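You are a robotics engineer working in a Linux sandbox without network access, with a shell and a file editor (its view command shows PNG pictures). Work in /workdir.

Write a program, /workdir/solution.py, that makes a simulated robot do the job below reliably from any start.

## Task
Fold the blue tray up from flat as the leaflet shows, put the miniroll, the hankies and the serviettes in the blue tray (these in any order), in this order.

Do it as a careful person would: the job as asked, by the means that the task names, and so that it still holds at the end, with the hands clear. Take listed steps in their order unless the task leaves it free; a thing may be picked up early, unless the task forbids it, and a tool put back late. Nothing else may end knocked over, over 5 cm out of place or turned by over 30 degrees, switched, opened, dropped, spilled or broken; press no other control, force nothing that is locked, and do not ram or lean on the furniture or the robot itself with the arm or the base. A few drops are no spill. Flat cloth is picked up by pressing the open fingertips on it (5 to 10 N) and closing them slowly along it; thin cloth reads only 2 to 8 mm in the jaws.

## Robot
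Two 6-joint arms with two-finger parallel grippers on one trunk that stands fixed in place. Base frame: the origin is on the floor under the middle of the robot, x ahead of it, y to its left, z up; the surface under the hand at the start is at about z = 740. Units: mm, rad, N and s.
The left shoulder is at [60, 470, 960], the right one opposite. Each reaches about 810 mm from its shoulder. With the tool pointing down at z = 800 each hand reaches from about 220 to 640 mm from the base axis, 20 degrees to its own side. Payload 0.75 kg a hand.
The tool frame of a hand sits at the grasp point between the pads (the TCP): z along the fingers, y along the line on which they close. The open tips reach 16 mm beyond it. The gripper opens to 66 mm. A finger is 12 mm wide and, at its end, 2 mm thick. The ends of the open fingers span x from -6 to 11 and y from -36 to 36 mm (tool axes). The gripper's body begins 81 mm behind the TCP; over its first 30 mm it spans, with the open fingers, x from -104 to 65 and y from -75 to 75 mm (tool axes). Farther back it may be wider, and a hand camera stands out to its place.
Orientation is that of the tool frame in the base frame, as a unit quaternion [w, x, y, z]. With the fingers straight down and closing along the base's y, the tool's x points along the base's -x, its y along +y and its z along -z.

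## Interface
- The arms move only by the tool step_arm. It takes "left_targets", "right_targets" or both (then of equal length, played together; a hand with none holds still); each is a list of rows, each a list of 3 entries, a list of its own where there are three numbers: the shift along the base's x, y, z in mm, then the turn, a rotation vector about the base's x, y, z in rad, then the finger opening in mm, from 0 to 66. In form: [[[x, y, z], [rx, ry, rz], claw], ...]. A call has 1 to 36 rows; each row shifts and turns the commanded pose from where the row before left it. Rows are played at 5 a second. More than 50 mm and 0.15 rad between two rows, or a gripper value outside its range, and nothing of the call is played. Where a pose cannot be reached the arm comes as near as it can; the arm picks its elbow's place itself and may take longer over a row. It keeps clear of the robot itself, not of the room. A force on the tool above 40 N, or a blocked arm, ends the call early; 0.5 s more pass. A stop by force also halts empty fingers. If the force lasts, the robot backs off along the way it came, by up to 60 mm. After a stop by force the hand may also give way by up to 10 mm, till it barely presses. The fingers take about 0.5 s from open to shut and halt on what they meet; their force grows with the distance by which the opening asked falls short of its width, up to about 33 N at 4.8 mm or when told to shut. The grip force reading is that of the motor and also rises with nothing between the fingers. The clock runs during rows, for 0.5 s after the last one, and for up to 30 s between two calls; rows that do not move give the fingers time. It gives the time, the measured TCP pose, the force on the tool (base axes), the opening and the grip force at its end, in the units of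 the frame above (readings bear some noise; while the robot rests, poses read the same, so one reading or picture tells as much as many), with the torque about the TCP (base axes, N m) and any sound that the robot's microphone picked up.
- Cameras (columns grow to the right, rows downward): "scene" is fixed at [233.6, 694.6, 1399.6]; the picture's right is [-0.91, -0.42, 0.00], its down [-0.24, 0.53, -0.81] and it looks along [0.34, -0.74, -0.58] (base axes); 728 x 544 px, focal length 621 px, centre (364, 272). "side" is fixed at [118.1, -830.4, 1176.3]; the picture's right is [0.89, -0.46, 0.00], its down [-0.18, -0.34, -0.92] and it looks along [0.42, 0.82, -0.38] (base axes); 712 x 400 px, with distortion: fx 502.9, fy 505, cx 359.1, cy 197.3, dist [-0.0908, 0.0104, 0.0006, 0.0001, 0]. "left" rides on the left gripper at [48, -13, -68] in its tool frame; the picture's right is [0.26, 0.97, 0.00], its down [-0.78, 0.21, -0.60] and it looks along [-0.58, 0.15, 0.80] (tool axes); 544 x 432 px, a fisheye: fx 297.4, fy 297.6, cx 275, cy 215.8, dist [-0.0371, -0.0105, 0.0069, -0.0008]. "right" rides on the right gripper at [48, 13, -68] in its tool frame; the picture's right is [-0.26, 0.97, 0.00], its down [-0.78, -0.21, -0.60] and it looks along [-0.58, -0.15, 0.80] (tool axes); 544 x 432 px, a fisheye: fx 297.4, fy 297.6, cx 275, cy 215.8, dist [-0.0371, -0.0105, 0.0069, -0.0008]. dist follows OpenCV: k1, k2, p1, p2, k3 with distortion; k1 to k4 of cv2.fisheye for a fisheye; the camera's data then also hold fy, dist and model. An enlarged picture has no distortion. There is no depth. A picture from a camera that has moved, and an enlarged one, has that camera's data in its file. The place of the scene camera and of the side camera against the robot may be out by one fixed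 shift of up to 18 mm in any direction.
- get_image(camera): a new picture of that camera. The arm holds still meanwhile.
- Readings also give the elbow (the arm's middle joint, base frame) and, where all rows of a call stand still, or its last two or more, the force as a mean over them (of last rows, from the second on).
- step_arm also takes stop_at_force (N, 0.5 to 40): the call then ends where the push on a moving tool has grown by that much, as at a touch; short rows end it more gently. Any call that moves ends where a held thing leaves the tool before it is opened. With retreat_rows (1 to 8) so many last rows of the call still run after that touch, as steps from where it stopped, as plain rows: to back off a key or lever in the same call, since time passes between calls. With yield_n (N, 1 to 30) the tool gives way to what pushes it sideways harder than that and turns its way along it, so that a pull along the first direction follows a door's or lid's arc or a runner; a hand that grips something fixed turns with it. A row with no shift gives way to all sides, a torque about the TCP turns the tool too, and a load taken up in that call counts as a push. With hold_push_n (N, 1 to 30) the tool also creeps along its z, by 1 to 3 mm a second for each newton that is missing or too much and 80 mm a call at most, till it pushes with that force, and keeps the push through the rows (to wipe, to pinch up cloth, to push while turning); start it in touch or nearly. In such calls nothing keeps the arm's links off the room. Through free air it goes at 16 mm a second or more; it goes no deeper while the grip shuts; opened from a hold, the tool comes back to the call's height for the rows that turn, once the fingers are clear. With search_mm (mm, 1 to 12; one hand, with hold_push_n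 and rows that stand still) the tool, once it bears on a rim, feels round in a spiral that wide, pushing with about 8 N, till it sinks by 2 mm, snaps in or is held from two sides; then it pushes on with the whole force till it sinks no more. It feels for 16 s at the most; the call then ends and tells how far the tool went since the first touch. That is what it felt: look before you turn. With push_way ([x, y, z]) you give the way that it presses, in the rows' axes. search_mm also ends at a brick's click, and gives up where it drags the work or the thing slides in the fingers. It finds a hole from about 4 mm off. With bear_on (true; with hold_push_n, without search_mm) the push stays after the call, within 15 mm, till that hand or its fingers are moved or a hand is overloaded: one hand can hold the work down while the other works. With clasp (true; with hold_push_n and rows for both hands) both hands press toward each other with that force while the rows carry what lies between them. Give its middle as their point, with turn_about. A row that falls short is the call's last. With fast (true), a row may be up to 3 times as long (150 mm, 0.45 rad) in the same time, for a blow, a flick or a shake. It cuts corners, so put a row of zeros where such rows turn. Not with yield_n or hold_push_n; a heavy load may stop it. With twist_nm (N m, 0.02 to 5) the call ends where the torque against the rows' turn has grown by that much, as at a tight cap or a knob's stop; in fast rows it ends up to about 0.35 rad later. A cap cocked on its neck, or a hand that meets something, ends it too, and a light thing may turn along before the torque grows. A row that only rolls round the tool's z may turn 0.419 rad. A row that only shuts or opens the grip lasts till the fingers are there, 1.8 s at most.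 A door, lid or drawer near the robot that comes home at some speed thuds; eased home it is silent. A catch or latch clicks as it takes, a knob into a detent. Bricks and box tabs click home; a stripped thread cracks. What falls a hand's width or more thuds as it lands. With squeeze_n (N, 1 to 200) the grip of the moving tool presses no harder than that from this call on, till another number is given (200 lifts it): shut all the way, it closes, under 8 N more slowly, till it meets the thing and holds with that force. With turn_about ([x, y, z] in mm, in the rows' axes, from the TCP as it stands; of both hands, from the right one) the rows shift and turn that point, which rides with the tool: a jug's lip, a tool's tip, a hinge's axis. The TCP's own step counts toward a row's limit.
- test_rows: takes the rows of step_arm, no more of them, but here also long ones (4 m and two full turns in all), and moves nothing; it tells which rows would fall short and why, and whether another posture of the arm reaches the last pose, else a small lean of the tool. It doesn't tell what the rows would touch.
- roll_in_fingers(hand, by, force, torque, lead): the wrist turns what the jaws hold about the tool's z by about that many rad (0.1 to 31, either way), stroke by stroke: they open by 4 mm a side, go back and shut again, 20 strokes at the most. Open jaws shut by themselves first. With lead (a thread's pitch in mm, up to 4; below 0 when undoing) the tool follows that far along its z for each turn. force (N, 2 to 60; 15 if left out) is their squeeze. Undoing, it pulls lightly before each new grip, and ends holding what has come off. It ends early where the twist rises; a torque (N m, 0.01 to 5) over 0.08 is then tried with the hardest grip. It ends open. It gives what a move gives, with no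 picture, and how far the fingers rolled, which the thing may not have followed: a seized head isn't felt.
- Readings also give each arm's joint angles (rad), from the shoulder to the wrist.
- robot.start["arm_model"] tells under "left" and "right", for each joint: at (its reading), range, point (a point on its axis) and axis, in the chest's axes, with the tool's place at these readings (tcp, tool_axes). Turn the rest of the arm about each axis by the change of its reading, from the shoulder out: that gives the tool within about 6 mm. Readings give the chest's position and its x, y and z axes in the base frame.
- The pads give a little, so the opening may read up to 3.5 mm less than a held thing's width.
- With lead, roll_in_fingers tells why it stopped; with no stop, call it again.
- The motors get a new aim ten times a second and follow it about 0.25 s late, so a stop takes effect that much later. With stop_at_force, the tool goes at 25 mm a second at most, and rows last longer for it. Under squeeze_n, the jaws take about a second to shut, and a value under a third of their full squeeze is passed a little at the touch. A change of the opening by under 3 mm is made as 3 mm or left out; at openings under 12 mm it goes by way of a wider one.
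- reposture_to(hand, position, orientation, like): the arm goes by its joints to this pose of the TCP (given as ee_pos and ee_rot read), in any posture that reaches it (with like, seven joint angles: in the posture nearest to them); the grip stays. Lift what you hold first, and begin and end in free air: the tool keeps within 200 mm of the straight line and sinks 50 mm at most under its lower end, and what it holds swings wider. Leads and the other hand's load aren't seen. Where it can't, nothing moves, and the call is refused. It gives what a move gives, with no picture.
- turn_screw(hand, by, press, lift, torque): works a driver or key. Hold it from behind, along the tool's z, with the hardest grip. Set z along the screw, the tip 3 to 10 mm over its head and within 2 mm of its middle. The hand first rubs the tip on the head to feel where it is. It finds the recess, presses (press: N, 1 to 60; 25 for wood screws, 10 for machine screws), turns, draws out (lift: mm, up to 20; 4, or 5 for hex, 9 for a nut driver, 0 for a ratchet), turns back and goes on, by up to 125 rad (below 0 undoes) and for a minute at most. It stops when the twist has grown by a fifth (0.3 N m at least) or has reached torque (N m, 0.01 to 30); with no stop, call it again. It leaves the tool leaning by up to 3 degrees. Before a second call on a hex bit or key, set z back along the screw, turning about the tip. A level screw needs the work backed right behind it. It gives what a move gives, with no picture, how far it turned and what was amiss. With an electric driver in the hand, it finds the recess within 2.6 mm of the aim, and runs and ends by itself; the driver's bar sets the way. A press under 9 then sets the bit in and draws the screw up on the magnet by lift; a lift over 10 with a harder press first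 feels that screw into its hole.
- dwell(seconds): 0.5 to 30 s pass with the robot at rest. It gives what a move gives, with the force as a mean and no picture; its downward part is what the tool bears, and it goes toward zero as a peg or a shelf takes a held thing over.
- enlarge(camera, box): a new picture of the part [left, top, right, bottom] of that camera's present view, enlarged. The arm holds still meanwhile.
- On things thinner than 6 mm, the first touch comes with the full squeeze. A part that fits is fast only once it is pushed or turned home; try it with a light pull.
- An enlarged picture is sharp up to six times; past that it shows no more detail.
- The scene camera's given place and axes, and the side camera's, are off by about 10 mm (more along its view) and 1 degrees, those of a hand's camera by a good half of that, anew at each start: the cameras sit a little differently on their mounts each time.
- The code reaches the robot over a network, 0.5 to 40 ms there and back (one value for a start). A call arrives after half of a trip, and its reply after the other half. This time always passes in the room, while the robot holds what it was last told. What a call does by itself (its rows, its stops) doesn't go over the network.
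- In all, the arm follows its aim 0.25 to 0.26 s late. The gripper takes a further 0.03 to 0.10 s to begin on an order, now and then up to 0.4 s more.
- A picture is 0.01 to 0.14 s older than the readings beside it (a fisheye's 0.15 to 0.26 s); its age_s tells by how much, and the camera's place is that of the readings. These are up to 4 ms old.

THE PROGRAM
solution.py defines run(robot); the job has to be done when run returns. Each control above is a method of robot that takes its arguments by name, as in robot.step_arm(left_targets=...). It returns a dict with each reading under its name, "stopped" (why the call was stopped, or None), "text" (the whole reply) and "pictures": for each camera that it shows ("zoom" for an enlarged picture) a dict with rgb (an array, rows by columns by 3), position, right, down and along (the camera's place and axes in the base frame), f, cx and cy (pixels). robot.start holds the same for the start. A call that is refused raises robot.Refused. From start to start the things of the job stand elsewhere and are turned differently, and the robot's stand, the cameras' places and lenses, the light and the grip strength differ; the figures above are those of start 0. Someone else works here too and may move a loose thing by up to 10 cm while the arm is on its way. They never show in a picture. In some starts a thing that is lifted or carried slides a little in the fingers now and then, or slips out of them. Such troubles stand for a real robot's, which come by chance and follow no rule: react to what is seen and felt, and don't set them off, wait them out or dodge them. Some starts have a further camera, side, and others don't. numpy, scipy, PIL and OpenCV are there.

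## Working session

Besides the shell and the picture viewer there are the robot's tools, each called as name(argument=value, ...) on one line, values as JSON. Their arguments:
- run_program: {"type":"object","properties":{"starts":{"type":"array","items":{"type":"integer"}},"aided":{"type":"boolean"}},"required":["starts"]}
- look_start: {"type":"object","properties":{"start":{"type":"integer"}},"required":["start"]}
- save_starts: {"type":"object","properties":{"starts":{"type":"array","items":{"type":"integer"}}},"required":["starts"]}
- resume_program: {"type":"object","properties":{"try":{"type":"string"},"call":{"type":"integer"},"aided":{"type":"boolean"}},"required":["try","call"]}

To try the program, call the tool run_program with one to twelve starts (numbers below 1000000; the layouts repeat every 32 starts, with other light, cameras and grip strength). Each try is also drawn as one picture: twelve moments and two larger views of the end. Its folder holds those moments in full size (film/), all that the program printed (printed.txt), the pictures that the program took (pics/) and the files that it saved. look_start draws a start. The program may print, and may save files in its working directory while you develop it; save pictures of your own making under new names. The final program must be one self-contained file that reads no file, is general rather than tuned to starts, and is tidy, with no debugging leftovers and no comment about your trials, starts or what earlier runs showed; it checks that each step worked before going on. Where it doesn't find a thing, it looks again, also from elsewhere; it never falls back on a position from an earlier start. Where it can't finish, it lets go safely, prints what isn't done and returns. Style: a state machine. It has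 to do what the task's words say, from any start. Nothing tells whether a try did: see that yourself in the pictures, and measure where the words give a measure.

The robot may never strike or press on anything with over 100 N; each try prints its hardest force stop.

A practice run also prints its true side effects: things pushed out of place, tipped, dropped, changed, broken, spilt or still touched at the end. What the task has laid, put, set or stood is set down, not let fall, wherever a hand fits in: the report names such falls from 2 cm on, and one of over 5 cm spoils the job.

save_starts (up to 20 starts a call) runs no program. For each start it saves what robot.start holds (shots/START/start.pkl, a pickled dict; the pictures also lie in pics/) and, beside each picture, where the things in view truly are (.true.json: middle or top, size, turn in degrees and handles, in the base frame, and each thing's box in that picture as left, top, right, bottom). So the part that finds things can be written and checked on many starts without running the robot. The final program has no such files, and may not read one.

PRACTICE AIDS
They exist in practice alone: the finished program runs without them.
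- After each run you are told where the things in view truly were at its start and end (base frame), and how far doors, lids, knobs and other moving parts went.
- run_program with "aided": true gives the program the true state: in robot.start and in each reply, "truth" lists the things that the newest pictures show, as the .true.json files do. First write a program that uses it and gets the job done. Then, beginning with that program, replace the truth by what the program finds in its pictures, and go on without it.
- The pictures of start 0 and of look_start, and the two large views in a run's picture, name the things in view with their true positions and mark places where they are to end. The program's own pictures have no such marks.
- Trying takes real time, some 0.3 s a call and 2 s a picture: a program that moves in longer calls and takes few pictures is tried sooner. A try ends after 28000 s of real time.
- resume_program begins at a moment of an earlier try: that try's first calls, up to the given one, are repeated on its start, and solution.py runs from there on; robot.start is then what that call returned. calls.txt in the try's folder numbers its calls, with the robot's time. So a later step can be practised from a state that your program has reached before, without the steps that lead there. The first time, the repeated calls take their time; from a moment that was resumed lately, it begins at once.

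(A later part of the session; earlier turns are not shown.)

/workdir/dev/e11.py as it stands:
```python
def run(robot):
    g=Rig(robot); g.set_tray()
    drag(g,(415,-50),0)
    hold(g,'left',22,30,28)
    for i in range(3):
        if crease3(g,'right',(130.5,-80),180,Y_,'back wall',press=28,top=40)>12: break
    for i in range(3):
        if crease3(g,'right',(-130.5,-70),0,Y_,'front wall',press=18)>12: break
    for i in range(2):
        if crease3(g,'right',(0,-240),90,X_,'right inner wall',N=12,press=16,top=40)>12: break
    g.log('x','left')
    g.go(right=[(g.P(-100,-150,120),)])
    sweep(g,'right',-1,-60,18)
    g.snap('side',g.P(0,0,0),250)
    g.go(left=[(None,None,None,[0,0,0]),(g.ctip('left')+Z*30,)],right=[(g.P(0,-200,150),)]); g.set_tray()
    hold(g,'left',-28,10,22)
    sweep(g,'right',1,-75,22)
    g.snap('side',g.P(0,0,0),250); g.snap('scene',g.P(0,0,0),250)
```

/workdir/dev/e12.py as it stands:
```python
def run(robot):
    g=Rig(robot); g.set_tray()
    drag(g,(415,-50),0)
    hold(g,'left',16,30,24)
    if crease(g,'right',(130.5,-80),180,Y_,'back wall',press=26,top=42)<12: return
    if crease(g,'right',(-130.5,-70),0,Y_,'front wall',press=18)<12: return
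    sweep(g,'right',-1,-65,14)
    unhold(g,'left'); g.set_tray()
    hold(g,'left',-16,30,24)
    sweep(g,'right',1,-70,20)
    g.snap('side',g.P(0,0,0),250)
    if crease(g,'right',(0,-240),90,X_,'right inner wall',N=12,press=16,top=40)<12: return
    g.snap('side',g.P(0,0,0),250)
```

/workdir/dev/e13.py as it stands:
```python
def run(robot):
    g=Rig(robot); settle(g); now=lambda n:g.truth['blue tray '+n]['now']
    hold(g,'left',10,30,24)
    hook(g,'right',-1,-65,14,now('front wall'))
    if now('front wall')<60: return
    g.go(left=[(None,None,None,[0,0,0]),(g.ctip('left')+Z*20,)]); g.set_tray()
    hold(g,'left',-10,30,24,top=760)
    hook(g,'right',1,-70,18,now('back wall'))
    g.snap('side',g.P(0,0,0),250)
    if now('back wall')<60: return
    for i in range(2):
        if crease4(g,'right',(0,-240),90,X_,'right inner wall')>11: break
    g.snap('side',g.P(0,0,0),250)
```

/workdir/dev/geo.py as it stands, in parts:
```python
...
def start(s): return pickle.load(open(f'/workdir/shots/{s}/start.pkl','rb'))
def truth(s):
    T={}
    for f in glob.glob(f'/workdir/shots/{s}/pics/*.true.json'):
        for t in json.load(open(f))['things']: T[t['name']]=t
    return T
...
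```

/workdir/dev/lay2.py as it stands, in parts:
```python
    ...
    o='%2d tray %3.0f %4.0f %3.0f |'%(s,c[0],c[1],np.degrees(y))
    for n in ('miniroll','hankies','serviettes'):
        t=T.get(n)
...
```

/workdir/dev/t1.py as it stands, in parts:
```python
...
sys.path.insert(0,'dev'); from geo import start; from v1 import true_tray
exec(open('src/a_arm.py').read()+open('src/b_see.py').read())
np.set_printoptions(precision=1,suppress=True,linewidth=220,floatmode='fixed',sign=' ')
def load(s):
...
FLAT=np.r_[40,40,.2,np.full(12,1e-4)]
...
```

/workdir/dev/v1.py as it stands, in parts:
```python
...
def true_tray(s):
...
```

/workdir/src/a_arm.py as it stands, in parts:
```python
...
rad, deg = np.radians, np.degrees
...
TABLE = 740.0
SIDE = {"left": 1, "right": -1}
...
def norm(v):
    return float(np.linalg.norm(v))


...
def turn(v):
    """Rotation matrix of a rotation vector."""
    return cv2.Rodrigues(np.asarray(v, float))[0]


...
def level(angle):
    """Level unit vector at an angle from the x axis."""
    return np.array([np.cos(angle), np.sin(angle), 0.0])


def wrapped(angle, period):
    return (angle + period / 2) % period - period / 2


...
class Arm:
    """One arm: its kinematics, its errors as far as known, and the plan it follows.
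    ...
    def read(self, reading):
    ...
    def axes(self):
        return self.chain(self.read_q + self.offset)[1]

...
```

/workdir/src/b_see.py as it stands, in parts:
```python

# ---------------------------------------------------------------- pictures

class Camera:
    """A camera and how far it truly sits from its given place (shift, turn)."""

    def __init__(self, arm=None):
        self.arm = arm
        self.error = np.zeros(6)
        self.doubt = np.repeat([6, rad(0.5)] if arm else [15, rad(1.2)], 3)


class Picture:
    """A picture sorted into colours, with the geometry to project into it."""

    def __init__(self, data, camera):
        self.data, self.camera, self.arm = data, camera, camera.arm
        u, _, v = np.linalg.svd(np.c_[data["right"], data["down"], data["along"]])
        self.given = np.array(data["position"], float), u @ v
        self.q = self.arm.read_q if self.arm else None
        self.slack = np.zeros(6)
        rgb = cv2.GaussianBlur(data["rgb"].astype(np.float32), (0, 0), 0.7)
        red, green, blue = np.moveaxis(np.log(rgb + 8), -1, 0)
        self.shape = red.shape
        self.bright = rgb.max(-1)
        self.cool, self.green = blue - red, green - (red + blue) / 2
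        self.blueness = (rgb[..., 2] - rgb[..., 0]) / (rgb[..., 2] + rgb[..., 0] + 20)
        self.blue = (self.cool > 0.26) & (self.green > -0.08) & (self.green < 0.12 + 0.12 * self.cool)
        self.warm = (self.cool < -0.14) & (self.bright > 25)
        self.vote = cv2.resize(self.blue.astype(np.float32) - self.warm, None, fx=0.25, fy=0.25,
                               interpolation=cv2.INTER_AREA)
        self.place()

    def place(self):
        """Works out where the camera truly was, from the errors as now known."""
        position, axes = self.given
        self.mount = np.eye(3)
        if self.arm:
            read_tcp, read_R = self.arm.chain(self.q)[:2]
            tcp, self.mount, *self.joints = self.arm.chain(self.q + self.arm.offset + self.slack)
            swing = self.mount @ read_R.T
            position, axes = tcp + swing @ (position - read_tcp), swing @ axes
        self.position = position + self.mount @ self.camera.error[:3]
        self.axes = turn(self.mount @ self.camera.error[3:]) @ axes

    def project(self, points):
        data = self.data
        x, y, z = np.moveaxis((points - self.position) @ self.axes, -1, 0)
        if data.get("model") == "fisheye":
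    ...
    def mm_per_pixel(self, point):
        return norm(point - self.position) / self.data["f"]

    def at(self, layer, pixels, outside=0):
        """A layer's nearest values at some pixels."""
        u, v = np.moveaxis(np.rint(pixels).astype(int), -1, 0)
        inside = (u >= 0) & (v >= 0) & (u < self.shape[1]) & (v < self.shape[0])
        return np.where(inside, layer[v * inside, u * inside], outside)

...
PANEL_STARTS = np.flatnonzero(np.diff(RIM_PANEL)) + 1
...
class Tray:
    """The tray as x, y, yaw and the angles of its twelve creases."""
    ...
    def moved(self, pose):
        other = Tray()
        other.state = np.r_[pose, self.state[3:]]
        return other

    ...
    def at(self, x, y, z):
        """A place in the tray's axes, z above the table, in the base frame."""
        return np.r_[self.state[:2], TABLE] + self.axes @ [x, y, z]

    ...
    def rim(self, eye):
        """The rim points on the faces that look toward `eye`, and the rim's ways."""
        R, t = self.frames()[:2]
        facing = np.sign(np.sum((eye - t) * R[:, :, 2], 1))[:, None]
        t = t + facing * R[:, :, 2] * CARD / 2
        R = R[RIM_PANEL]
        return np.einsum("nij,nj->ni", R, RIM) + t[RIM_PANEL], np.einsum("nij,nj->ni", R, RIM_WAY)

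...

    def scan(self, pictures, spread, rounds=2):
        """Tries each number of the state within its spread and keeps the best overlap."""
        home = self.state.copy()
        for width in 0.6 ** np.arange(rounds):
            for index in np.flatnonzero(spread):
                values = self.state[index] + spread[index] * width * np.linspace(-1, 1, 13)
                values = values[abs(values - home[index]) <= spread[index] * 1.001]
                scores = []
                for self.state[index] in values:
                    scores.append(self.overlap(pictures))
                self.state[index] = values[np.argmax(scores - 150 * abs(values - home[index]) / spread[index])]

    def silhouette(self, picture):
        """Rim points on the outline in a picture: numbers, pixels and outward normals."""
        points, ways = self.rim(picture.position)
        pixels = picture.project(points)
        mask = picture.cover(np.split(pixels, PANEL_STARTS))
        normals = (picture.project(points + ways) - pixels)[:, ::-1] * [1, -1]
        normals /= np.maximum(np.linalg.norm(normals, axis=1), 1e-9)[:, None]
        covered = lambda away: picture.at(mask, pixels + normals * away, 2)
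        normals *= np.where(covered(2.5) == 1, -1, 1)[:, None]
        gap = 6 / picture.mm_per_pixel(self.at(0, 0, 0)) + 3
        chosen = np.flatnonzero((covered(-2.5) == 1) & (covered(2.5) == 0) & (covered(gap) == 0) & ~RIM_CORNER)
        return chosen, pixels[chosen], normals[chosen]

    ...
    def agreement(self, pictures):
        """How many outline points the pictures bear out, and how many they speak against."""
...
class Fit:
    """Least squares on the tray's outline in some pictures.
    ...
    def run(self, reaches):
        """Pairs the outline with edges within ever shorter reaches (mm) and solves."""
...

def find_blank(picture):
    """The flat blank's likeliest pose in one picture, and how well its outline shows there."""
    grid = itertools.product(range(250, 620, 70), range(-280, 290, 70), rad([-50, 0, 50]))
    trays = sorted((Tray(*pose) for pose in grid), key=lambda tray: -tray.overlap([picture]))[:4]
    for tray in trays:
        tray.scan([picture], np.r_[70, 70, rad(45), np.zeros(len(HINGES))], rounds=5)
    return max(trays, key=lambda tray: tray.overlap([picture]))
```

View /workdir/my/a.png

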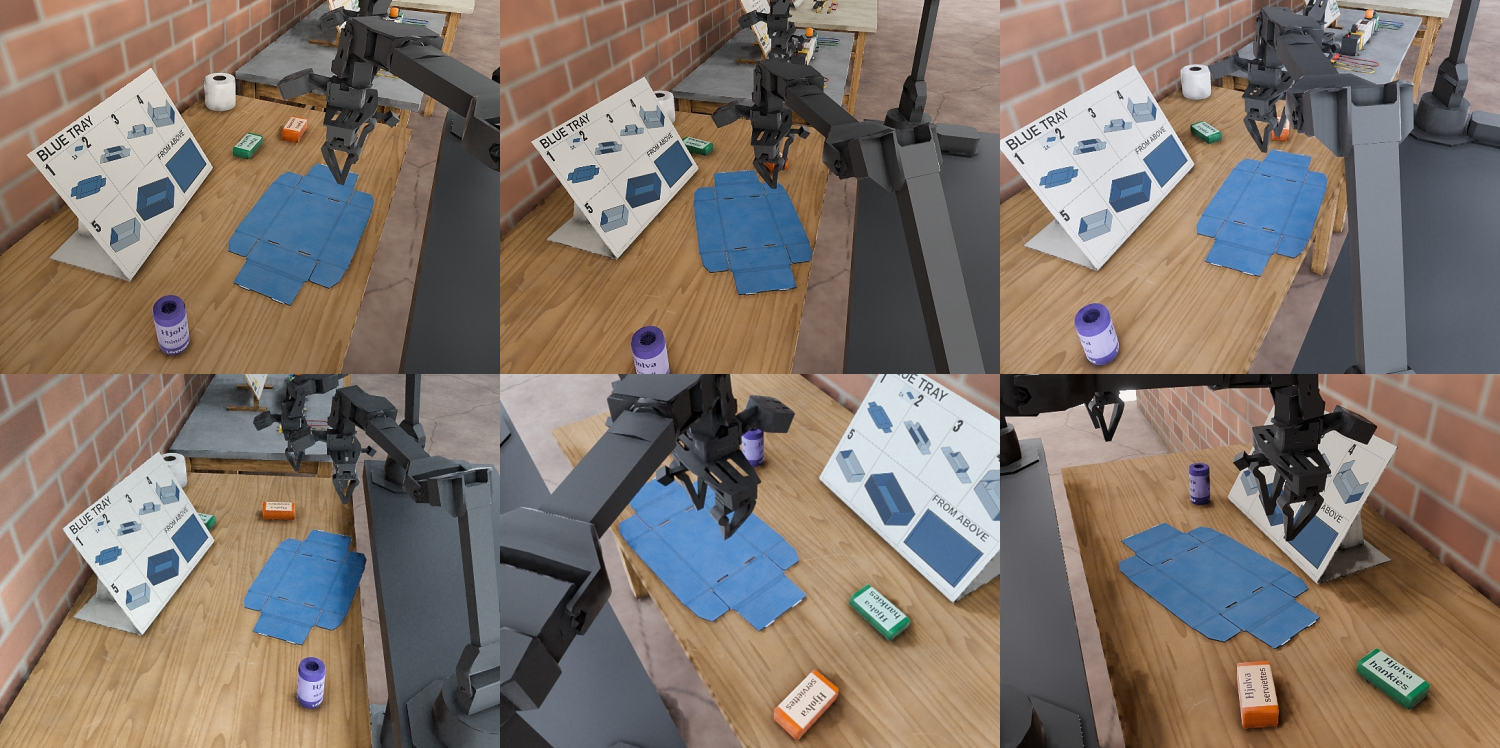

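```bash
cd /workdir; grep -n "crease4" dev/e*.py | cut -c1-260; python3 - <<'E'
import re
s=open('src/b_see.py').read()
i=s.index('def find_blank')
s=s[:i]+'''CELL = 8.0
MAP_X, MAP_Y = np.arange(80, 900, CELL), np.arange(-680, 681, CELL)
MAP = np.stack(np.meshgrid(MAP_X, MAP_Y, TABLE, indexing="ij"), -1)[:, :, 0]


def footprint(polygons, half):
    """Raster of level polygons, `half` cells to each side of the origin."""
    mask = np.zeros((2 * half + 1,) * 2, np.uint8)
    for polygon in polygons:
        cv2.fillPoly(mask, [np.rint((polygon[:, 1::-1] / CELL + half) * 16).astype(np.int32)], 1, shift=4)
    return mask


def find_tray(tray, pictures):
    """Puts the tray where its plan view best covers blue and is ringed by the table."""
    votes = np.zeros(MAP.shape[:2], np.float32)
    for picture in pictures:
        votes += picture.at(picture.blue * 1.0 - picture.warm, picture.project(MAP))
    best = -np.inf
    for yaw in rad(np.arange(-90, 90, 5)):
        inside = footprint(np.split(tray.moved([0, 0, yaw]).rim(Z * 1e4)[0], PANEL_STARTS), 38)
        template = 2.0 * inside - cv2.dilate(inside, np.ones((9, 9), np.uint8))
        score = cv2.filter2D(votes, -1, template, borderType=cv2.BORDER_CONSTANT)
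        if score.max() > best:
            best, pose = score.max(), [*MAP.reshape(-1, 3)[score.argmax(), :2], yaw]
    tray.state[:3] = pose
'''
open('src/b_see.py','w').write(s)
E
cat > dev/t3.py <<'E'
exec(open('dev/t1.py').read().split("if __name__")[0])
def load0(s):
    S=start(s); arms={h:Arm(h,S) for h in SIDE}; cams={h:Camera(arms[h]) for h in SIDE}; cams['scene']=Camera()
    return arms,cams,[Picture(S['pictures'][c],cams[c]) for c in ('scene','left','right')]
if __name__=='__main__':
  for s in range(32):
    arms,cams,P=load0(s); c,y=true_tray(s); tr=np.r_[c[:2],y]; t=Tray(); t0=time.time(); find_tray(t,P); t1=time.time()
    o='%d %s %.1f'%(s,(t.state[:3]-tr)*[1,1,57.3],t1-t0)
    Fit(t,t.state.copy(),FLAT,P,True).run((40,30,20,12,6,3))
    print(o,(t.state[:3]-tr)*[1,1,57.3],[tuple(map(int,t.agreement([p]))) for p in P],deg(arms['left'].offset)[[3,5]],deg(arms['right'].offset)[[3,5]])
E
python3 dev/t3.py
```

```text
dev/e13.py:12:        if crease4(g,'right',(0,-240),90,X_,'right inner wall')>11: break
0 [  3.8 -18.3  -2.5] 0.1 [-4.8 -6.5  0.2] [(105, 0), (88, 0), (69, 0)] [-0.5 -0.5] [-1.1 -1.7]
1 [11.9 -0.1  0.8] 0.1 [ 4.3 -2.4  0.7] [(110, 0), (93, 0), (88, 0)] [ 1.8 -0.4] [-1.2 -3.6]
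2 [10.0 -4.0 -0.7] 0.1 [ 6.4 -4.9  0.6] [(69, 0), (56, 0), (72, 0)] [ 2.5  0.3] [-2.6  0.7]
3 [ 6.6 26.9 -4.1] 0.1 [ 6.7 -2.5  0.7] [(108, 0), (88, 0), (45, 2)] [ 3.7 -1.9] [-2.6 -2.0]
4 [ -1.3 -28.0  -1.4] 0.1 [-6.0 -4.8 -0.4] [(110, 0), (89, 0), (37, 0)] [-4.4  0.4] [-1.1  1.1]
5 [ 11.4 -28.9  -2.7] 0.1 [ 1.7 -2.8 -0.1] [(105, 0), (92, 0), (48, 0)] [-3.5  0.6] [-1.9 -3.6]
6 [  2.7 -17.7  -4.9] 0.1 [ 0.9 -3.4 -0.3] [(96, 0), (91, 0), (23, 0)] [-0.6  4.6] [-0.8 -0.3]
7 [21.8  3.8 -3.7] 0.1 [-2.3 -3.0  0.0] [(82, 0), (89, 0), (52, 0)] [ 3.4  1.9] [-4.4 -5.5]
8 [-17.0  14.4   0.1] 0.1 [ 2.3  5.5  0.5] [(55, 0), (95, 0), (52, 0)] [-0.7 -0.8] [ 0.8  5.3]
9 [23.5 -4.9 -0.9] 0.1 [ 4.6  2.5  0.1] [(110, 0), (69, 0), (52, 0)] [-1.2  2.3] [ 4.8  2.3]
10 [ -5.4 -16.0   4.0] 0.1 [-4.7  2.4 -0.0] [(104, 0), (86, 0), (41, 1)] [-3.8  3.3] [ 0.5  3.2]
11 [-2.6  9.3  3.3] 0.1 [-2.5 -2.2  0.4] [(83, 0), (82, 0), (41, 0)] [ 0.1 -4.7] [-0.3  0.9]
12 [10.9 -1.7 -7.3] 0.1 [ 0.2  4.6 -1.1] [(68, 0), (97, 0), (22, 0)] [ 0.6  1.1] [-0.4  3.5]
13 [-7.8  7.2 -1.3] 0.1 [ 2.9  2.2  0.7] [(97, 0), (85, 0), (91, 8)] [-0.3 -2.6] [ 0.2  2.1]
14 [ 7.4 11.0 -4.3] 0.1 [ 0.2 -3.2  0.4] [(105, 0), (80, 0), (37, 0)] [ 3.2  0.8] [-2.6  2.1]
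15 [-11.6   9.9   1.1] 0.1 [-4.6  0.5 -0.9] [(108, 0), (75, 1), (29, 1)] [-0.7 -4.6] [-0.1  0.7]
16 [  2.0 -13.9  -1.9] 0.1 [ 5.0 -5.4 -0.0] [(108, 0), (91, 0), (71, 0)] [ 2.0 -2.2] [-0.3  1.9]
17 [-2.6  0.5 -1.0] 0.1 [ 3.9 -1.7 -0.7] [(103, 0), (94, 0), (31, 2)] [ 1.0 -1.0] [-2.6  4.4]
18 [-3.6  7.1  0.1] 0.1 [11.2  0.0 -0.7] [(110, 0), (93, 0), (46, 0)] [ 0.9 -2.9] [ 0.1 -1.6]
19 [-3.8 12.6 -0.4] 0.1 [ 8.0 -0.0 -0.2] [(102, 0), (92, 2), (74, 0)] [ 0.7 -1.2] [-1.7  3.8]
20 [-6.8 -5.0  0.2] 0.1 [-0.3 -1.3 -0.3] [(105, 0), (75, 0), (57, 0)] [-2.3 -2.2] [-0.8  1.8]
21 [ 1.7 -5.2  1.6] 0.1 [ 4.6  2.9 -0.3] [(83, 0), (78, 0), (84, 0)] [-1.0  0.0] [-0.8 -2.7]
22 [ 5.4  7.1  0.1] 0.1 [ 3.9  0.7 -0.2] [(94, 0), (95, 0), (43, 4)] [ 0.3 -1.3] [ 0.0  1.2]
23 [-9.0  2.2 -0.5] 0.1 [ 4.1  1.2  0.1] [(106, 0), (71, 0), (75, 1)] [-1.6  3.0] [-0.1  1.8]
24 [ 9.0 -7.3  3.0] 0.1 [-0.6  6.3 -0.0] [(97, 0), (47, 0), (80, 7)] [-0.2  2.0] [ 3.8 -0.0]
25 [ 12.0 -24.3   6.2] 0.1 [ 2.3  3.7 -0.5] [(109, 0), (93, 0), (73, 0)] [-2.3 -2.1] [ 7.0  0.6]
26 [ 7.1 13.0 -2.2] 0.1 [-3.6  0.3 -0.2] [(71, 3), (70, 0), (48, 0)] [ 2.9 -0.2] [-1.6 -0.2]
27 [-15.3 -11.0  -7.1] 0.1 [ 4.1  0.3  0.4] [(110, 0), (90, 0), (54, 0)] [-1.9  6.5] [ 1.9  0.9]
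28 [-18.0  -6.4   1.7] 0.1 [-5.2  7.8  0.1] [(104, 0), (89, 0), (74, 0)] [-3.8  2.7] [ 2.3  3.6]
29 [-11.0 -12.0   0.9] 0.1 [-0.7 -1.3  0.1] [(101, 0), (82, 0), (65, 0)] [ 2.2 -1.6] [ 0.9  0.8]
30 [ 13.0 -10.9   2.2] 0.1 [-0.5 -1.7  0.0] [(89, 0), (41, 0), (48, 0)] [-3.8  0.6] [-0.4 -4.6]
31 [ 14.3  10.6   2.5] 0.1 [ 5.4 -4.8 -0.7] [(104, 0), (87, 0), (62, 1)] [ 2.7 -1.4] [-4.0  3.9]
```

```bash
cd /workdir; grep -n "crease" dev/e11.py dev/e12.py dev/e13.py | cut -c1-250; cat > dev/t4.py <<'E'
exec(open('dev/t3.py').read().split("if __name__")[0].replace("if __name__","#"))  if 0 else None
exec(open('dev/t1.py').read().split("if __name__")[0])
import json
def load0(s):
    S=start(s); arms={h:Arm(h,S) for h in SIDE}; cams={h:Camera(arms[h]) for h in SIDE}; cams['scene']=Camera()
    return arms,cams,[Picture(S['pictures'][c],cams[c]) for c in ('scene','left','right')]
H={n:np.zeros((200,200)) for n in ('serviettes','hankies','miniroll','other')}; crops=[]
for s in range(32):
    arms,cams,P=load0(s)
    for c,p in zip(('scene','left','right'),P):
        T=json.load(open(f'shots/{s}/pics/000_{c}.true.json'))['things']
        px=p.project(MAP[20:70,30:140]); w=p.at(p.warm,px,False); u0=np.median(p.at(p.cool,px)[w]); v0=np.median(p.at(p.green,px)[w])
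        rest=np.ones(p.shape,bool)
        for t in T:
            if t['name'] in H:
                l,tp,r,b=t['box']; m=np.zeros(p.shape,bool); m[max(tp,0):b,max(l,0):r]=1; rest[max(tp-4,0):b+4,max(l-4,0):r+4]=0
                H[t['name']]+=np.histogram2d(p.cool[m]-u0,p.green[m]-v0,200,[[-2.5,2.5],[-1,1.5]])[0]
                if s%4==2 and c!='scene' and r-l>25: crops.append(cv2.resize(p.data['rgb'][max(tp-8,0):b+8,max(l-8,0):r+8],(150,150)))
        H['other']+=np.histogram2d(p.cool[rest]-u0,p.green[rest]-v0,200,[[-2.5,2.5],[-1,1.5]])[0]
ims=[]
for n,h in H.items():
    im=cv2.applyColorMap(np.clip(np.log1p(h.T[::-1])*22,0,255).astype(np.uint8),cv2.COLORMAP_JET); im=cv2.resize(im,(375,375),interpolation=cv2.INTER_NEAREST)
    for k in range(1,10): im[int(k*37.5)]//=2; im[:,int(k*37.5)]//=2
    cv2.putText(im,n,(5,15),0,.5,(255,255,255)); ims.append(im)
crops=(crops+[crops[0]*0]*20)[:20]
cv2.imwrite('my/a.png',np.vstack([np.hstack(ims),np.hstack(crops[:10])[...,::-1],np.hstack(crops[10:])[...,::-1]]))
E
python3 dev/t4.py
```

```text
dev/e11.py:6:        if crease3(g,'right',(130.5,-80),180,Y_,'back wall',press=28,top=40)>12: break
dev/e11.py:8:        if crease3(g,'right',(-130.5,-70),0,Y_,'front wall',press=18)>12: break
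dev/e11.py:10:        if crease3(g,'right',(0,-240),90,X_,'right inner wall',N=12,press=16,top=40)>12: break
dev/e12.py:5:    if crease(g,'right',(130.5,-80),180,Y_,'back wall',press=26,top=42)<12: return
dev/e12.py:6:    if crease(g,'right',(-130.5,-70),0,Y_,'front wall',press=18)<12: return
dev/e12.py:12:    if crease(g,'right',(0,-240),90,X_,'right inner wall',N=12,press=16,top=40)<12: return
dev/e13.py:12:        if crease4(g,'right',(0,-240),90,X_,'right inner wall')>11: breakTraceback (most recent call last):
  File "/workdir/dev/t4.py", line 16, in <module>
    l,tp,r,b=t['box']; m=np.zeros(p.shape,bool); m[max(tp,0):b,max(l,0):r]=1; rest[max(tp-4,0):b+4,max(l-4,0):r+4]=0
             ~^^^^^^^
KeyError: 'box'
```

View /workdir/my/a.png

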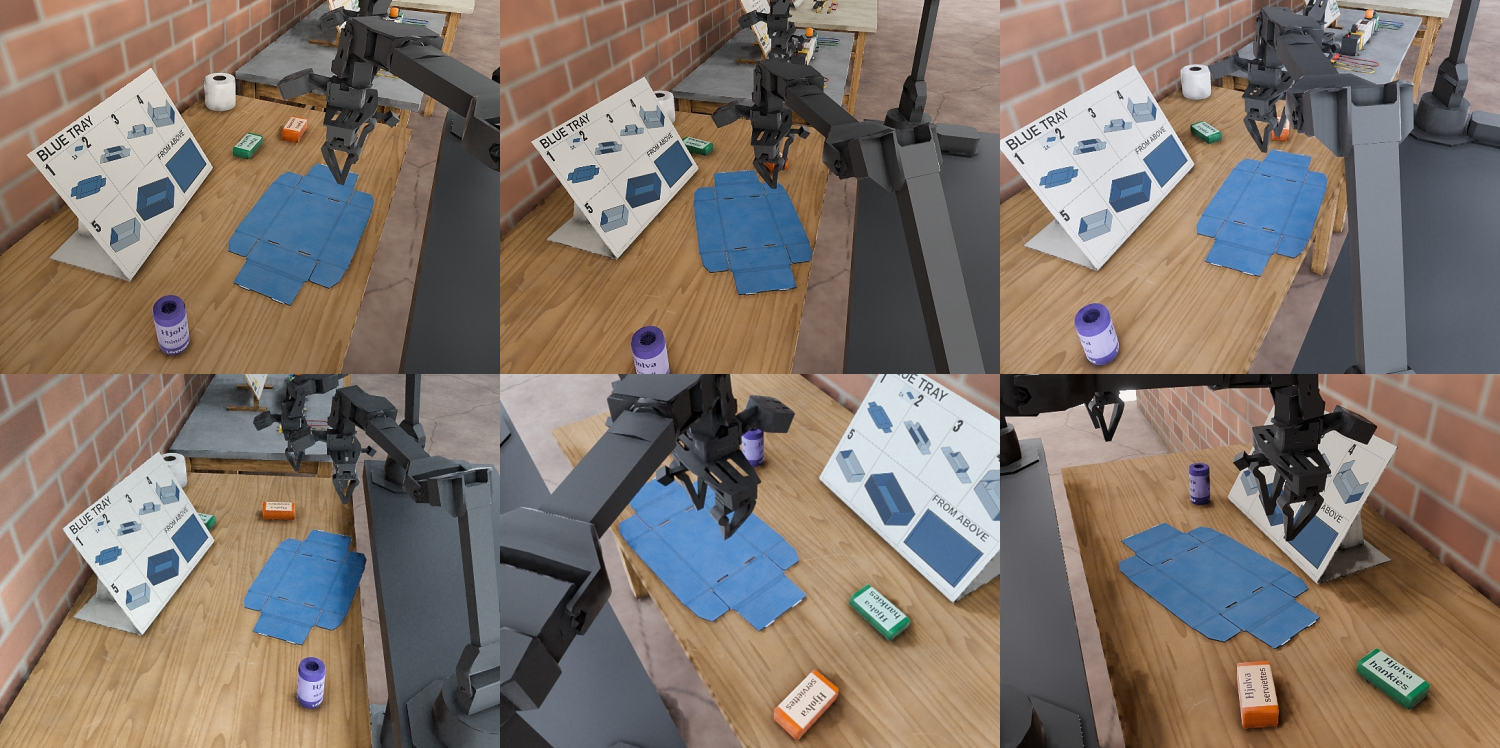

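```bash
cd /workdir; sed -i "s/if t\['name'\] in H:/if t['name'] in H and 'box' in t:/" dev/t4.py; python3 dev/t4.py; cat dev/e13.py; grep -n "def crease3" -A3 dev/*.py | head
```

```text
def run(robot):
    g=Rig(robot); settle(g); now=lambda n:g.truth['blue tray '+n]['now']
    hold(g,'left',10,30,24)
    hook(g,'right',-1,-65,14,now('front wall'))
    if now('front wall')<60: return
    g.go(left=[(None,None,None,[0,0,0]),(g.ctip('left')+Z*20,)]); g.set_tray()
    hold(g,'left',-10,30,24,top=760)
    hook(g,'right',1,-70,18,now('back wall'))
    g.snap('side',g.P(0,0,0),250)
    if now('back wall')<60: return
    for i in range(2):
        if crease4(g,'right',(0,-240),90,X_,'right inner wall')>11: break
    g.snap('side',g.P(0,0,0),250)Traceback (most recent call last):
  File "/workdir/dev/t4.py", line 18, in <module>
    if s%4==2 and c!='scene' and r-l>25: crops.append(cv2.resize(p.data['rgb'][max(tp-8,0):b+8,max(l-8,0):r+8],(150,150)))
                                                      ~~~~~~~~~~^^^^^^^^^^^^^^^^^^^^^^^^^^^^^^^^^^^^^^^^^^^^^^^^^^^^^^^^^
cv2.error: OpenCV(4.12.0) /io/opencv/modules/imgproc/src/resize.cpp:4208: error: (-215:Assertion failed) !ssize.empty() in function 'resize'
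```

View /workdir/my/a.png

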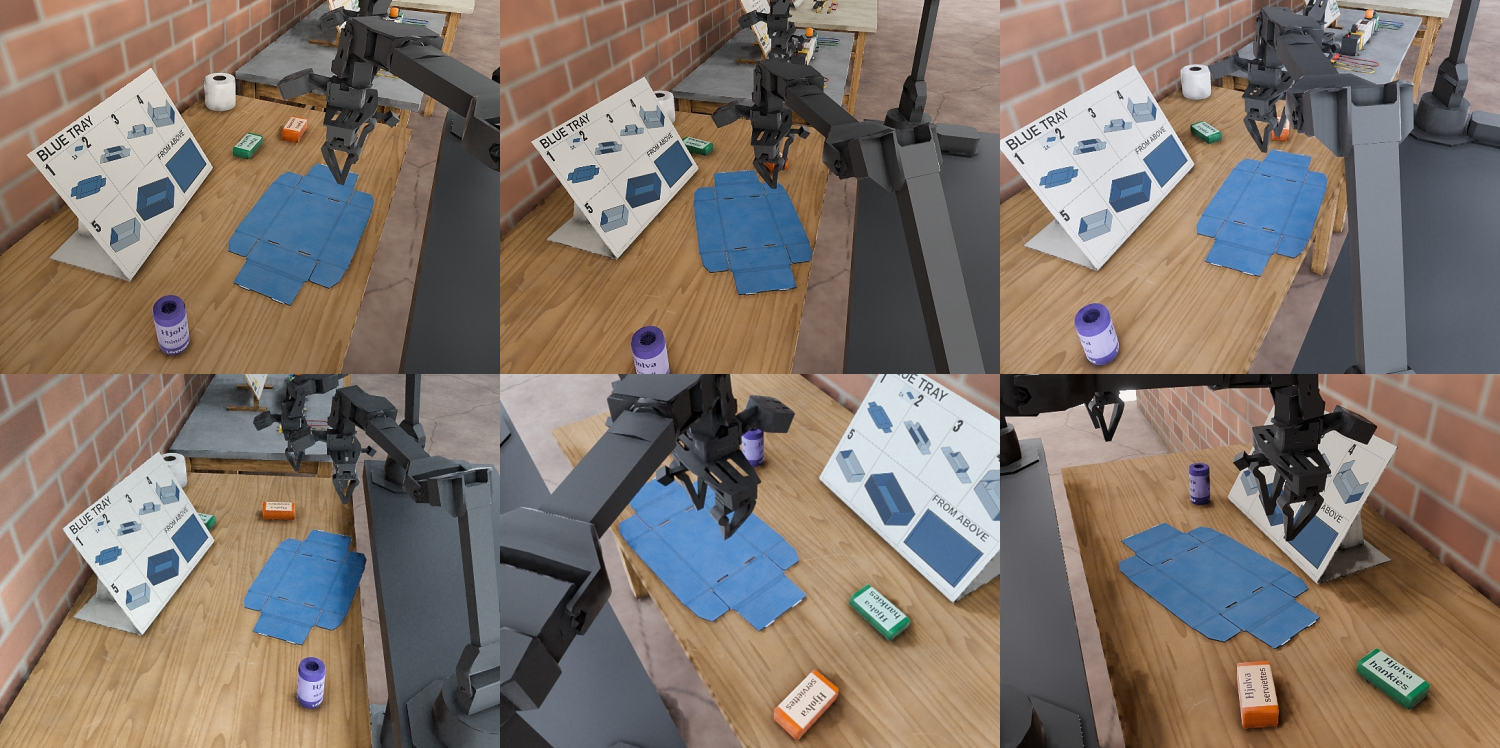

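```bash
cd /workdir; sed -i "s/l,tp,r,b=t\['box'\];/l,tp,r,b=np.maximum(t['box'],0);/; s/and r-l>25:/and m.sum()>600:/" dev/t4.py; python3 dev/t4.py && echo ok
```

```text
ok
```

View /workdir/my/a.png

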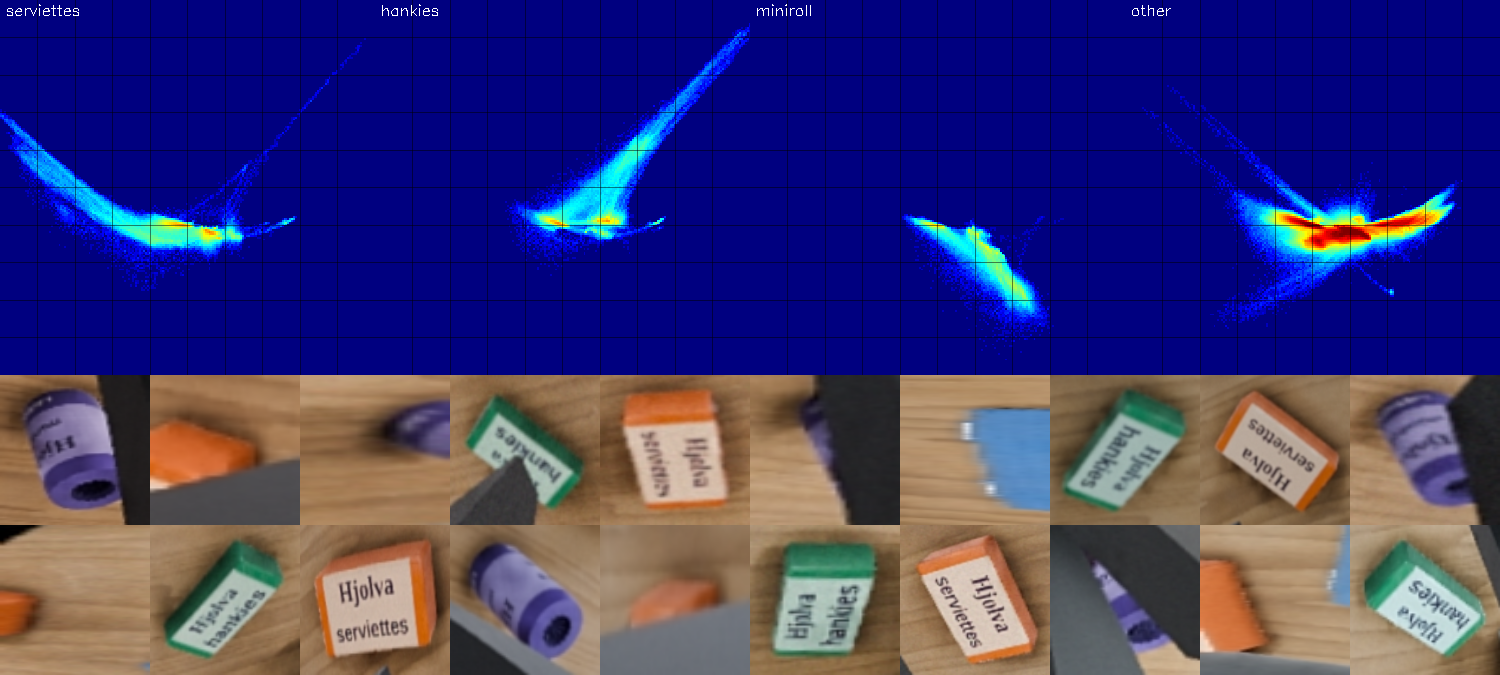

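```bash
cd /workdir; python3 - <<'E'
s=open('src/b_see.py').read()
s=s.replace('''        self.vote = cv2.resize(self.blue.astype(np.float32) - self.warm, None, fx=0.25, fy=0.25,
                               interpolation=cv2.INTER_AREA)
        self.place()
''','''        self.vote = cv2.resize(self.blue.astype(np.float32) - self.warm, None, fx=0.25, fy=0.25,
                               interpolation=cv2.INTER_AREA)
        self.place()
        self.sort_against_table()

    def sort_against_table(self):
        """Masks for the wood and the three wrappers, judged against the table's own tint."""
        pixels = self.project(MAP[20:70, 20:150])
        on_table = self.at(self.warm, pixels, False)
        tint, lean = (np.median(self.at(layer, pixels)[on_table]) if on_table.sum() > 30 else usual
                      for layer, usual in ((self.cool, -0.6), (self.green, 0.04)))
        cool, green, lit = self.cool - tint, self.green - lean, self.bright > 25
        self.paint = {
            "orange": (self.bright > 60) & ((cool < -0.9) | (cool < 0.1) & (green + 0.13 * cool < -0.075)),
            "green": lit & (cool > 0.2) & (green > 0.13 + 0.12 * cool),
            "purple": lit & (self.cool > 0.1) & (green < -0.13)}
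        self.wood = (lit & (self.cool < 0.6 * tint) & (abs(green + 0.13 * cool) < 0.055)
                     & ~self.paint["orange"])
''')
s=s.replace('''CELL = 8.0
MAP_X, MAP_Y = np.arange(80, 900, CELL), np.arange(-680, 681, CELL)
MAP = np.stack(np.meshgrid(MAP_X, MAP_Y, TABLE, indexing="ij"), -1)[:, :, 0]


''','')
s=s.replace('''# ---------------------------------------------------------------- pictures

''','''# ---------------------------------------------------------------- pictures

CELL = 8.0
MAP = np.stack(np.meshgrid(np.arange(80, 900, CELL), np.arange(-680, 681, CELL), TABLE, indexing="ij"), -1)[:, :, 0]


def climb(state, spread, score, rounds, loyalty=0):
    """Tries each number of `state` within its spread, ever finer, and keeps the best score."""
    home = state.copy()
    for width in 0.55 ** np.arange(rounds):
        for index in np.flatnonzero(spread):
            values = state[index] + spread[index] * width * np.linspace(-1, 1, 13)
            away = abs(values - home[index]) / spread[index]
            values, scores = values[away <= 1.001], []
            for state[index] in values:
                scores.append(score())
            state[index] = values[np.argmax(scores - loyalty * away[away <= 1.001])]


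''')
i=s.index('    def scan(self'); j=s.index('    def silhouette')
s=s[:i]+s[j:]
open('src/b_see.py','w').write(s)
E
cat > src/c_things.py <<'E'


# ---------------------------------------------------------------- things and table

class Thing:
    """A pack or the roll: x, y, yaw of its length, and its size as it now rests."""

    def __init__(self, name, colour, size, is_round=False):
        self.name, self.colour, self.is_round = name, colour, is_round
        a, b, c = size
        self.rests = [(a, b, c), (c, b, a)] if is_round else [(a, b, c), (a, c, b), (b, c, a)]
        self.size = size
        self.state = np.zeros(3)
        self.known = False

    @property
    def upright(self):
        return self.size[2] > self.size[0]

    def at(self, along=0.0, height=0.0):
        return np.r_[self.state[:2], TABLE + height] + level(self.state[2]) * along

    def hull(self):
        if self.is_round:
            angles = np.arange(12) * np.pi / 6
            points = np.array([(np.cos(a), np.sin(a), end) for a in angles for end in (-1, 1)])
            points = points if self.upright else points[:, ::-1]
        else:
            points = np.array(list(itertools.product((-1, 1), repeat=3)))
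        return self.at(0, self.size[2] / 2) + (points * self.size / 2) @ turn(Z * self.state[2]).T

    def discs(self):
        """Circles that cover it in plan, each as x, y, radius and height."""
        length, width, height = self.size
        offsets = np.linspace(-1, 1, 3) * (length - width) / 2
        return [(*self.at(along)[:2], width * (0.5 if self.is_round else 0.65), height) for along in offsets]

    def covered(self, picture, layers, grow=0):
        """How much (mm2) of each layer lies under its outline, grown by `grow` mm."""
        scale = picture.mm_per_pixel(self.at())
        points = self.hull()
        points += np.sign(points - points.mean(0)) * grow
        outline = cv2.convexHull(picture.project(points).astype(np.float32))[:, 0]
        low = np.clip(outline.min(0), 0, picture.shape[::-1]).astype(int)
        high = np.clip(outline.max(0) + 2, 0, picture.shape[::-1]).astype(int)
        if (high <= low).any() or (self.at() - picture.position) @ picture.axes[:, 2] < 40:
            return np.zeros(len(layers))
        mask = np.zeros((high - low)[::-1], np.uint8)
        cv2.fillConvexPoly(mask, np.rint((outline - low) * 16).astype(np.int32), 1, shift=4)
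        window = np.s_[low[1]:high[1], low[0]:high[0]]
        return np.array([np.count_nonzero(mask & layer[window]) for layer in layers]) * scale ** 2

    def overlap(self, pictures):
        return sum(self.covered(picture, (picture.paint[self.colour], picture.wood, picture.blue))
                   @ (1, -1, -0.4) for picture in pictures)

    def shown_in(self, picture):
        """Whether its colour fills the outline as it should, with the table or the tray round it."""
        layers = picture.paint[self.colour], picture.wood, picture.blue, np.ones(picture.shape, bool)
        paint, wood, _, whole = inner = self.covered(picture, layers)
        stray, *ground, ring = self.covered(picture, layers, 10) - inner
        return paint > 700 and wood < 0.22 * whole and stray < 0.2 * ring and sum(ground) > 0.5 * ring

    def fit(self, pictures, spread):
        """Tries each way of resting near the present place and keeps the best."""
        home, found = self.state.copy(), []
        for self.size in self.rests:
            for yaw in rad([0, 60, 120]):
                self.state = home + [0, 0, yaw]
                climb(self.state, np.array([spread, spread, rad(40)]), lambda: self.overlap(pictures), 2)
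                found.append((self.overlap(pictures) * (1.1 if self.size == self.rests[0] else 1),
                              self.size, self.state))
        _, self.size, self.state = max(found, key=lambda entry: entry[0])
        climb(self.state, np.array([12, 12, rad(15)]), lambda: self.overlap(pictures), 4)

    def find(self, pictures, table):
        """Looks for it all over the table; where no picture shows it well, nothing changes."""
        before = self.state, self.size
        votes = sum(picture.at(picture.paint[self.colour], picture.project(MAP + Z * 25), False)
                    for picture in pictures)
        votes = ndimage.gaussian_filter(votes * table.within, 3.5)
        for _ in range(3):
            if votes.max() < 0.02:
                break
            self.state = np.r_[MAP.reshape(-1, 3)[votes.argmax(), :2], 0]
            votes[np.linalg.norm(MAP - self.at(), axis=-1) < 110] = 0
            near = [picture for picture in pictures
                    if self.covered(picture, [picture.paint[self.colour]], 40)[0] > 300]
            self.fit(near, 50)
            if any(self.shown_in(picture) for picture in near):
                self.known = True
                return True
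        self.state, self.size = before
        return False


class Table:
    """Where the pictures show the table's top: its front edge, and what stands on it."""

    def __init__(self):
        self.seen = np.zeros(MAP.shape[:2], bool)
        self.edge = 0.0

    def add(self, pictures, tray):
        for picture in pictures:
            self.seen |= picture.at(picture.wood, picture.project(MAP), False)
        plan = [polygon - MAP[len(MAP) // 2, MAP.shape[1] // 2]
                for polygon in np.split(tray.rim(Z * 1e4)[0], PANEL_STARTS)]
        self.seen |= footprint(plan, np.array(MAP.shape[:2]) // 2)[:len(MAP), :MAP.shape[1]] > 0
        solid = ndimage.binary_opening(ndimage.binary_closing(self.seen, iterations=2), iterations=4)
        middle = solid[:, abs(MAP[0, :, 1]) < 320]
        self.edge = float(np.median(MAP[middle.argmax(0), 0, 0][middle.any(0)]))
        self.within = 1.0 * (MAP[..., 0] > self.edge) * (ndimage.distance_transform_edt(~solid) * CELL < 70)
        self.solid = solid

    def clutter(self, things):
        """Circles (x, y, radius, height) round the rim of whatever else stands on the table."""
        blocked = ~self.solid & (MAP[..., 0] > self.edge + 40)
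        for thing in things:
            if thing.known:
                self.seen |= np.linalg.norm(MAP - thing.at(), axis=-1) < 90
        blocked = ndimage.binary_opening(blocked & ~self.seen, iterations=3)
        rim = blocked & ~ndimage.binary_erosion(blocked, border_value=1)
        spots = np.unique(np.round(MAP[rim][:, :2] / 20), axis=0) * 20
        return [(x, y, 5, 200) for x, y in spots]
E
python3 - <<'E'
s=open('/workdir/src/b_see.py').read()
s=s.replace('''    """Raster of level polygons, `half` cells to each side of the origin."""
    mask = np.zeros((2 * half + 1,) * 2, np.uint8)
    for polygon in polygons:
        cv2.fillPoly(mask, [np.rint((polygon[:, 1::-1] / CELL + half) * 16).astype(np.int32)], 1, shift=4)''','''    """Raster of polygons seen from above, `half` cells to each side of the origin."""
    mask = np.zeros(2 * np.broadcast_to(half, 2) + 1, np.uint8)
    for polygon in polygons:
        corners = (polygon[:, :2] / CELL + half)[:, ::-1]
        cv2.fillPoly(mask, [np.rint(corners * 16).astype(np.int32)], 1, shift=4)''')
open('/workdir/src/b_see.py','w').write(s)
E
sed -i "s#exec(open('src/a_arm.py').read()+open('src/b_see.py').read())#exec(''.join(open(f).read() for f in sorted(__import__('glob').glob('src/*.py'))))#" dev/t1.py
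cat > dev/t5.py <<'E'
exec(open('dev/t1.py').read().split("if __name__")[0])
from geo import truth
def load0(s):
    S=start(s); arms={h:Arm(h,S) for h in SIDE}; cams={h:Camera(arms[h]) for h in SIDE}; cams['scene']=Camera()
    return arms,cams,[Picture(S['pictures'][c],cams[c]) for c in ('scene','left','right')]
def things(): return [Thing('hankies','green',(105,50,26)),Thing('serviettes','orange',(100,52,36)),Thing('miniroll','purple',(52,52,98),True)]
def mapim(tb,th,t):
    im=np.zeros(MAP.shape[:2]+(3,),np.uint8); im[tb.seen]=(60,90,120); im[tb.solid]=(90,140,190)
    ij=lambda x,y:(int((y+680)/8),int((x-80)/8))
    for d in tb.clutter(th): cv2.circle(im,ij(*d[:2]),1,(0,0,255),-1)
    for k in th:
        for d in k.discs(): cv2.circle(im,ij(*d[:2]),int(d[2]/8),(0,255,0))
    for p in t.rim(Z*1e4)[0]: im[ij(*p[:2])[::-1]]=(255,0,0)
    im[int((tb.edge-80)/8),::2]=255
    return cv2.resize(im[::-1,::-1],None,fx=2,fy=2,interpolation=cv2.INTER_NEAREST)
if __name__=='__main__':
  ims=[]
  for s in [6,13,22,30,11]+list(range(32)):
    full=len(ims)<5
    arms,cams,P=(load(s) if full else load0(s))[:3]; t=Tray(); find_tray(t,P[:3])
    Fit(t,t.state.copy(),FLAT,P[:7],True).run((40,30,20,12,6,3))
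    if full: Fit(t,t.state.copy(),FLAT,P,True).run((20,12,6,3,3))
    t0=time.time(); tb=Table(); tb.add(P,t); th=things(); T=truth(s); o='%2d edge %d'%(s,tb.edge)
    for k in th:
        ok=k.find(P[:5],tb); g=T[k.name]
        o+=' | %s %s %s%s'%(k.name[:3],k.state[:2]-g['centre'][:2],'%.0f'%wrapped(deg(k.state[2])-g['yaw'],180) if not k.is_round else '','' if k.size==k.rests[0] else ' REST') if ok else ' | %s ---'%k.name[:3]
    print(o,'%.1f'%(time.time()-t0)); ims.append(mapim(tb,th,t))
  cv2.imwrite('my/a.png',np.vstack([np.hstack(ims[i:i+4]) for i in (0,4,8)]))
E
python3 dev/t5.py
```

```text
 6 edge 336 | han [ 7.3  1.6] -0 | ser [ 4.0  2.0] -2 | min [ 2.7  2.6]  1.1
13 edge 248 | han [ 5.8 -0.9] 0 | ser [ 3.6  1.1] -0 | min [ 1.2  2.2]  1.1
22 edge 112 | han [-0.3 -2.5] 1 | ser [  414.6  1022.7] 67 | min [28.0 -8.2]  REST 0.9
30 edge 200 | han [ 0.7  5.4] 1 | ser [-0.7  3.6] 0 | min [-1.2  2.0]  1.2
11 edge 216 | han [ 6.0 -0.8] 1 | ser [ 5.5  7.9] 2 REST | min [ 4.6  1.7]  0.9
 0 edge 256 | han [-2.2 -8.1] -1 | ser [-4.0 -8.1] -0 | min [ 10.9 -22.7]  REST 0.6
 1 edge 264 | han [ 8.2 -3.1] 0 | ser [ 7.8 -1.0] 1 | min [ 0.8 -0.4]  0.6
 2 edge 208 | han [10.8 -5.3] 0 | ser [ 9.4 -2.2] -1 | min [ 3.2 -0.9]  0.9
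 3 edge 264 | han [12.0 -0.3] 0 | ser [10.1 -2.4] 0 | min [ 3.4  1.3]  0.8
 4 edge 256 | han [-6.9 -7.1] -2 | ser [-10.4  -4.6] -0 | min [-1.3 -4.2]  0.6
 5 edge 208 | han [ 2.5 -4.8] 5 | ser [ 0.0 -5.1] 2 | min [ 2.7 -2.0]  0.8
 6 edge 328 | han [-0.4 -5.6] -1 | ser [-3.1 -2.2] -1 | min [ 3.7 -1.1]  0.7
 7 edge 304 | han [ 0.1 -6.1] -0 | ser [-3.7 -4.9] 1 | min [-1.7 -1.6]  1.0
 8 edge 248 | han [ 6.1  4.9] 0 | ser [ 3.7  5.1] -0 | min [ 2.8  8.5]  0.9
 9 edge 240 | han [ 7.0  3.2] 0 | ser [ 4.3  1.0] -2 | min [ 5.3  5.4]  0.8
10 edge 256 | han [-3.1  3.0] 0 | ser [-5.2  1.9] 1 | min [-4.0  5.7]  0.8
11 edge 208 | han [ 0.2 -2.8] -0 | ser [ 0.4  3.2] 3 REST | min [-4.7  1.1]  1.0
12 edge 208 | han [-5.1  1.3] -1 | ser [-7.7  5.2] -1 | min [ 9.3  2.3]  0.9
13 edge 256 | han [ 8.6  2.4] 2 | ser [ 6.8  1.1] -1 | min [ 10.7 -19.5]  REST 0.6
14 edge 208 | han [ 7.3 -0.4] 1 | ser [ 2.2 -1.0] -2 | min [-2.4 -0.3]  0.7
15 edge 208 | han [-14.5  -4.7] -0 | ser [-10.2  -1.2] -1 | min [ 3.7  0.4]  0.8
16 edge 264 | han [ 5.2 -7.1] 0 | ser [ 3.7 -4.2] -0 | min [ 6.7 -2.9]  0.8
17 edge 192 | han [-1.4 -7.7] -3 REST | ser --- | min [ 8.0 -1.9]  0.8
18 edge 272 | han [10.0 -1.7] -1 | ser [ 6.7 -1.0] -1 | min [ 14.3   1.5]  0.7
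19 edge 184 | han [ 6.7 -1.0] -1 | ser [ 6.2  0.4] 1 | min [ 10.5   3.9]  1.0
20 edge 216 | han [-0.6 -4.2] -1 | ser [-2.6 -1.0] 0 | min [ 3.3 -0.7]  0.8
21 edge 264 | han [ 3.9  0.0] -1 | ser [ 1.8  0.6] -1 | min [ 8.6  3.5]  0.7
22 edge 288 | han [ 5.3 -3.2] 2 | ser [  77.5 -346.0] 81 | min [ 6.9  0.6]  0.8
23 edge 216 | han [ 4.1  1.1] 1 | ser [ -9.4 -26.5] 90 REST | min [ 4.0  3.9]  0.7
24 edge 264 | han [-0.0  5.1] 0 | ser [ 0.1  5.9] -1 | min [ 0.5  9.8]  0.7
25 edge 264 | han [ 3.5 -1.2] -2 | ser [-0.2  1.9] -1 | min [-5.2 50.7]  REST 0.5
26 edge 216 | han [-12.6   6.0] -3 REST | ser [-6.4 -2.2] 2 | min [-1.6  0.9]  0.8
27 edge 216 | han [ 6.2  0.7] 0 | ser [ 4.2 -0.2] -0 | min [ 3.1  4.9]  0.7
28 edge 256 | han [-2.2  4.9] -0 | ser [-5.7  8.2] 0 | min [-5.6 11.7]  0.8
29 edge 184 | han [ 2.0  2.1] 1 REST | ser [-2.0 -1.3] 1 | min [-3.2  0.7]  0.8
30 edge 208 | han [ 2.4 -1.9] 0 | ser [-0.6 -1.6] -1 | min [ 2.0  0.3]  0.7
31 edge 304 | han [ 1.9 -8.3] -0 | ser [ 0.6 -4.7] -1 | min [12.8 -3.2]  0.9
```

```bash
cd /workdir; cp my/a.png my/b.png; cat > dev/t6.py <<'E'
exec(open('dev/t5.py').read().split("if __name__")[0])
def paintim(p):
    im=p.data['rgb'].copy(); m=im//3; m[p.wood]=(110,80,30); m[p.blue]=(0,0,200)
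    for n,c in (('orange',(255,120,0)),('green',(0,255,0)),('purple',(255,0,255))): m[p.paint[n]]=c
    return np.vstack([cv2.resize(x,(375,290),interpolation=cv2.INTER_AREA) for x in (im,m)])
if __name__=='__main__':
    P=load(22)[2]; Q=[P[2],P[0],load0(17)[2][0],load0(23)[2][0]]
    cv2.imwrite('my/a.png',np.vstack([np.hstack([paintim(p) for p in Q])[...,::-1],cv2.resize(cv2.imread('my/b.png')[:412],(1500,452))]))
E
python3 dev/t6.py
```

```text
Traceback (most recent call last):
  File "/workdir/dev/t6.py", line 1, in <module>
    exec(open('dev/t5.py').read().split("if __name__")[0])
    ~~~~^^^^^^^^^^^^^^^^^^^^^^^^^^^^^^^^^^^^^^^^^^^^^^^^^^
  File "<string>", line 1
    exec(open('dev/t1.py').read().split("
                                        ^
SyntaxError: unterminated string literal (detected at line 1)
```

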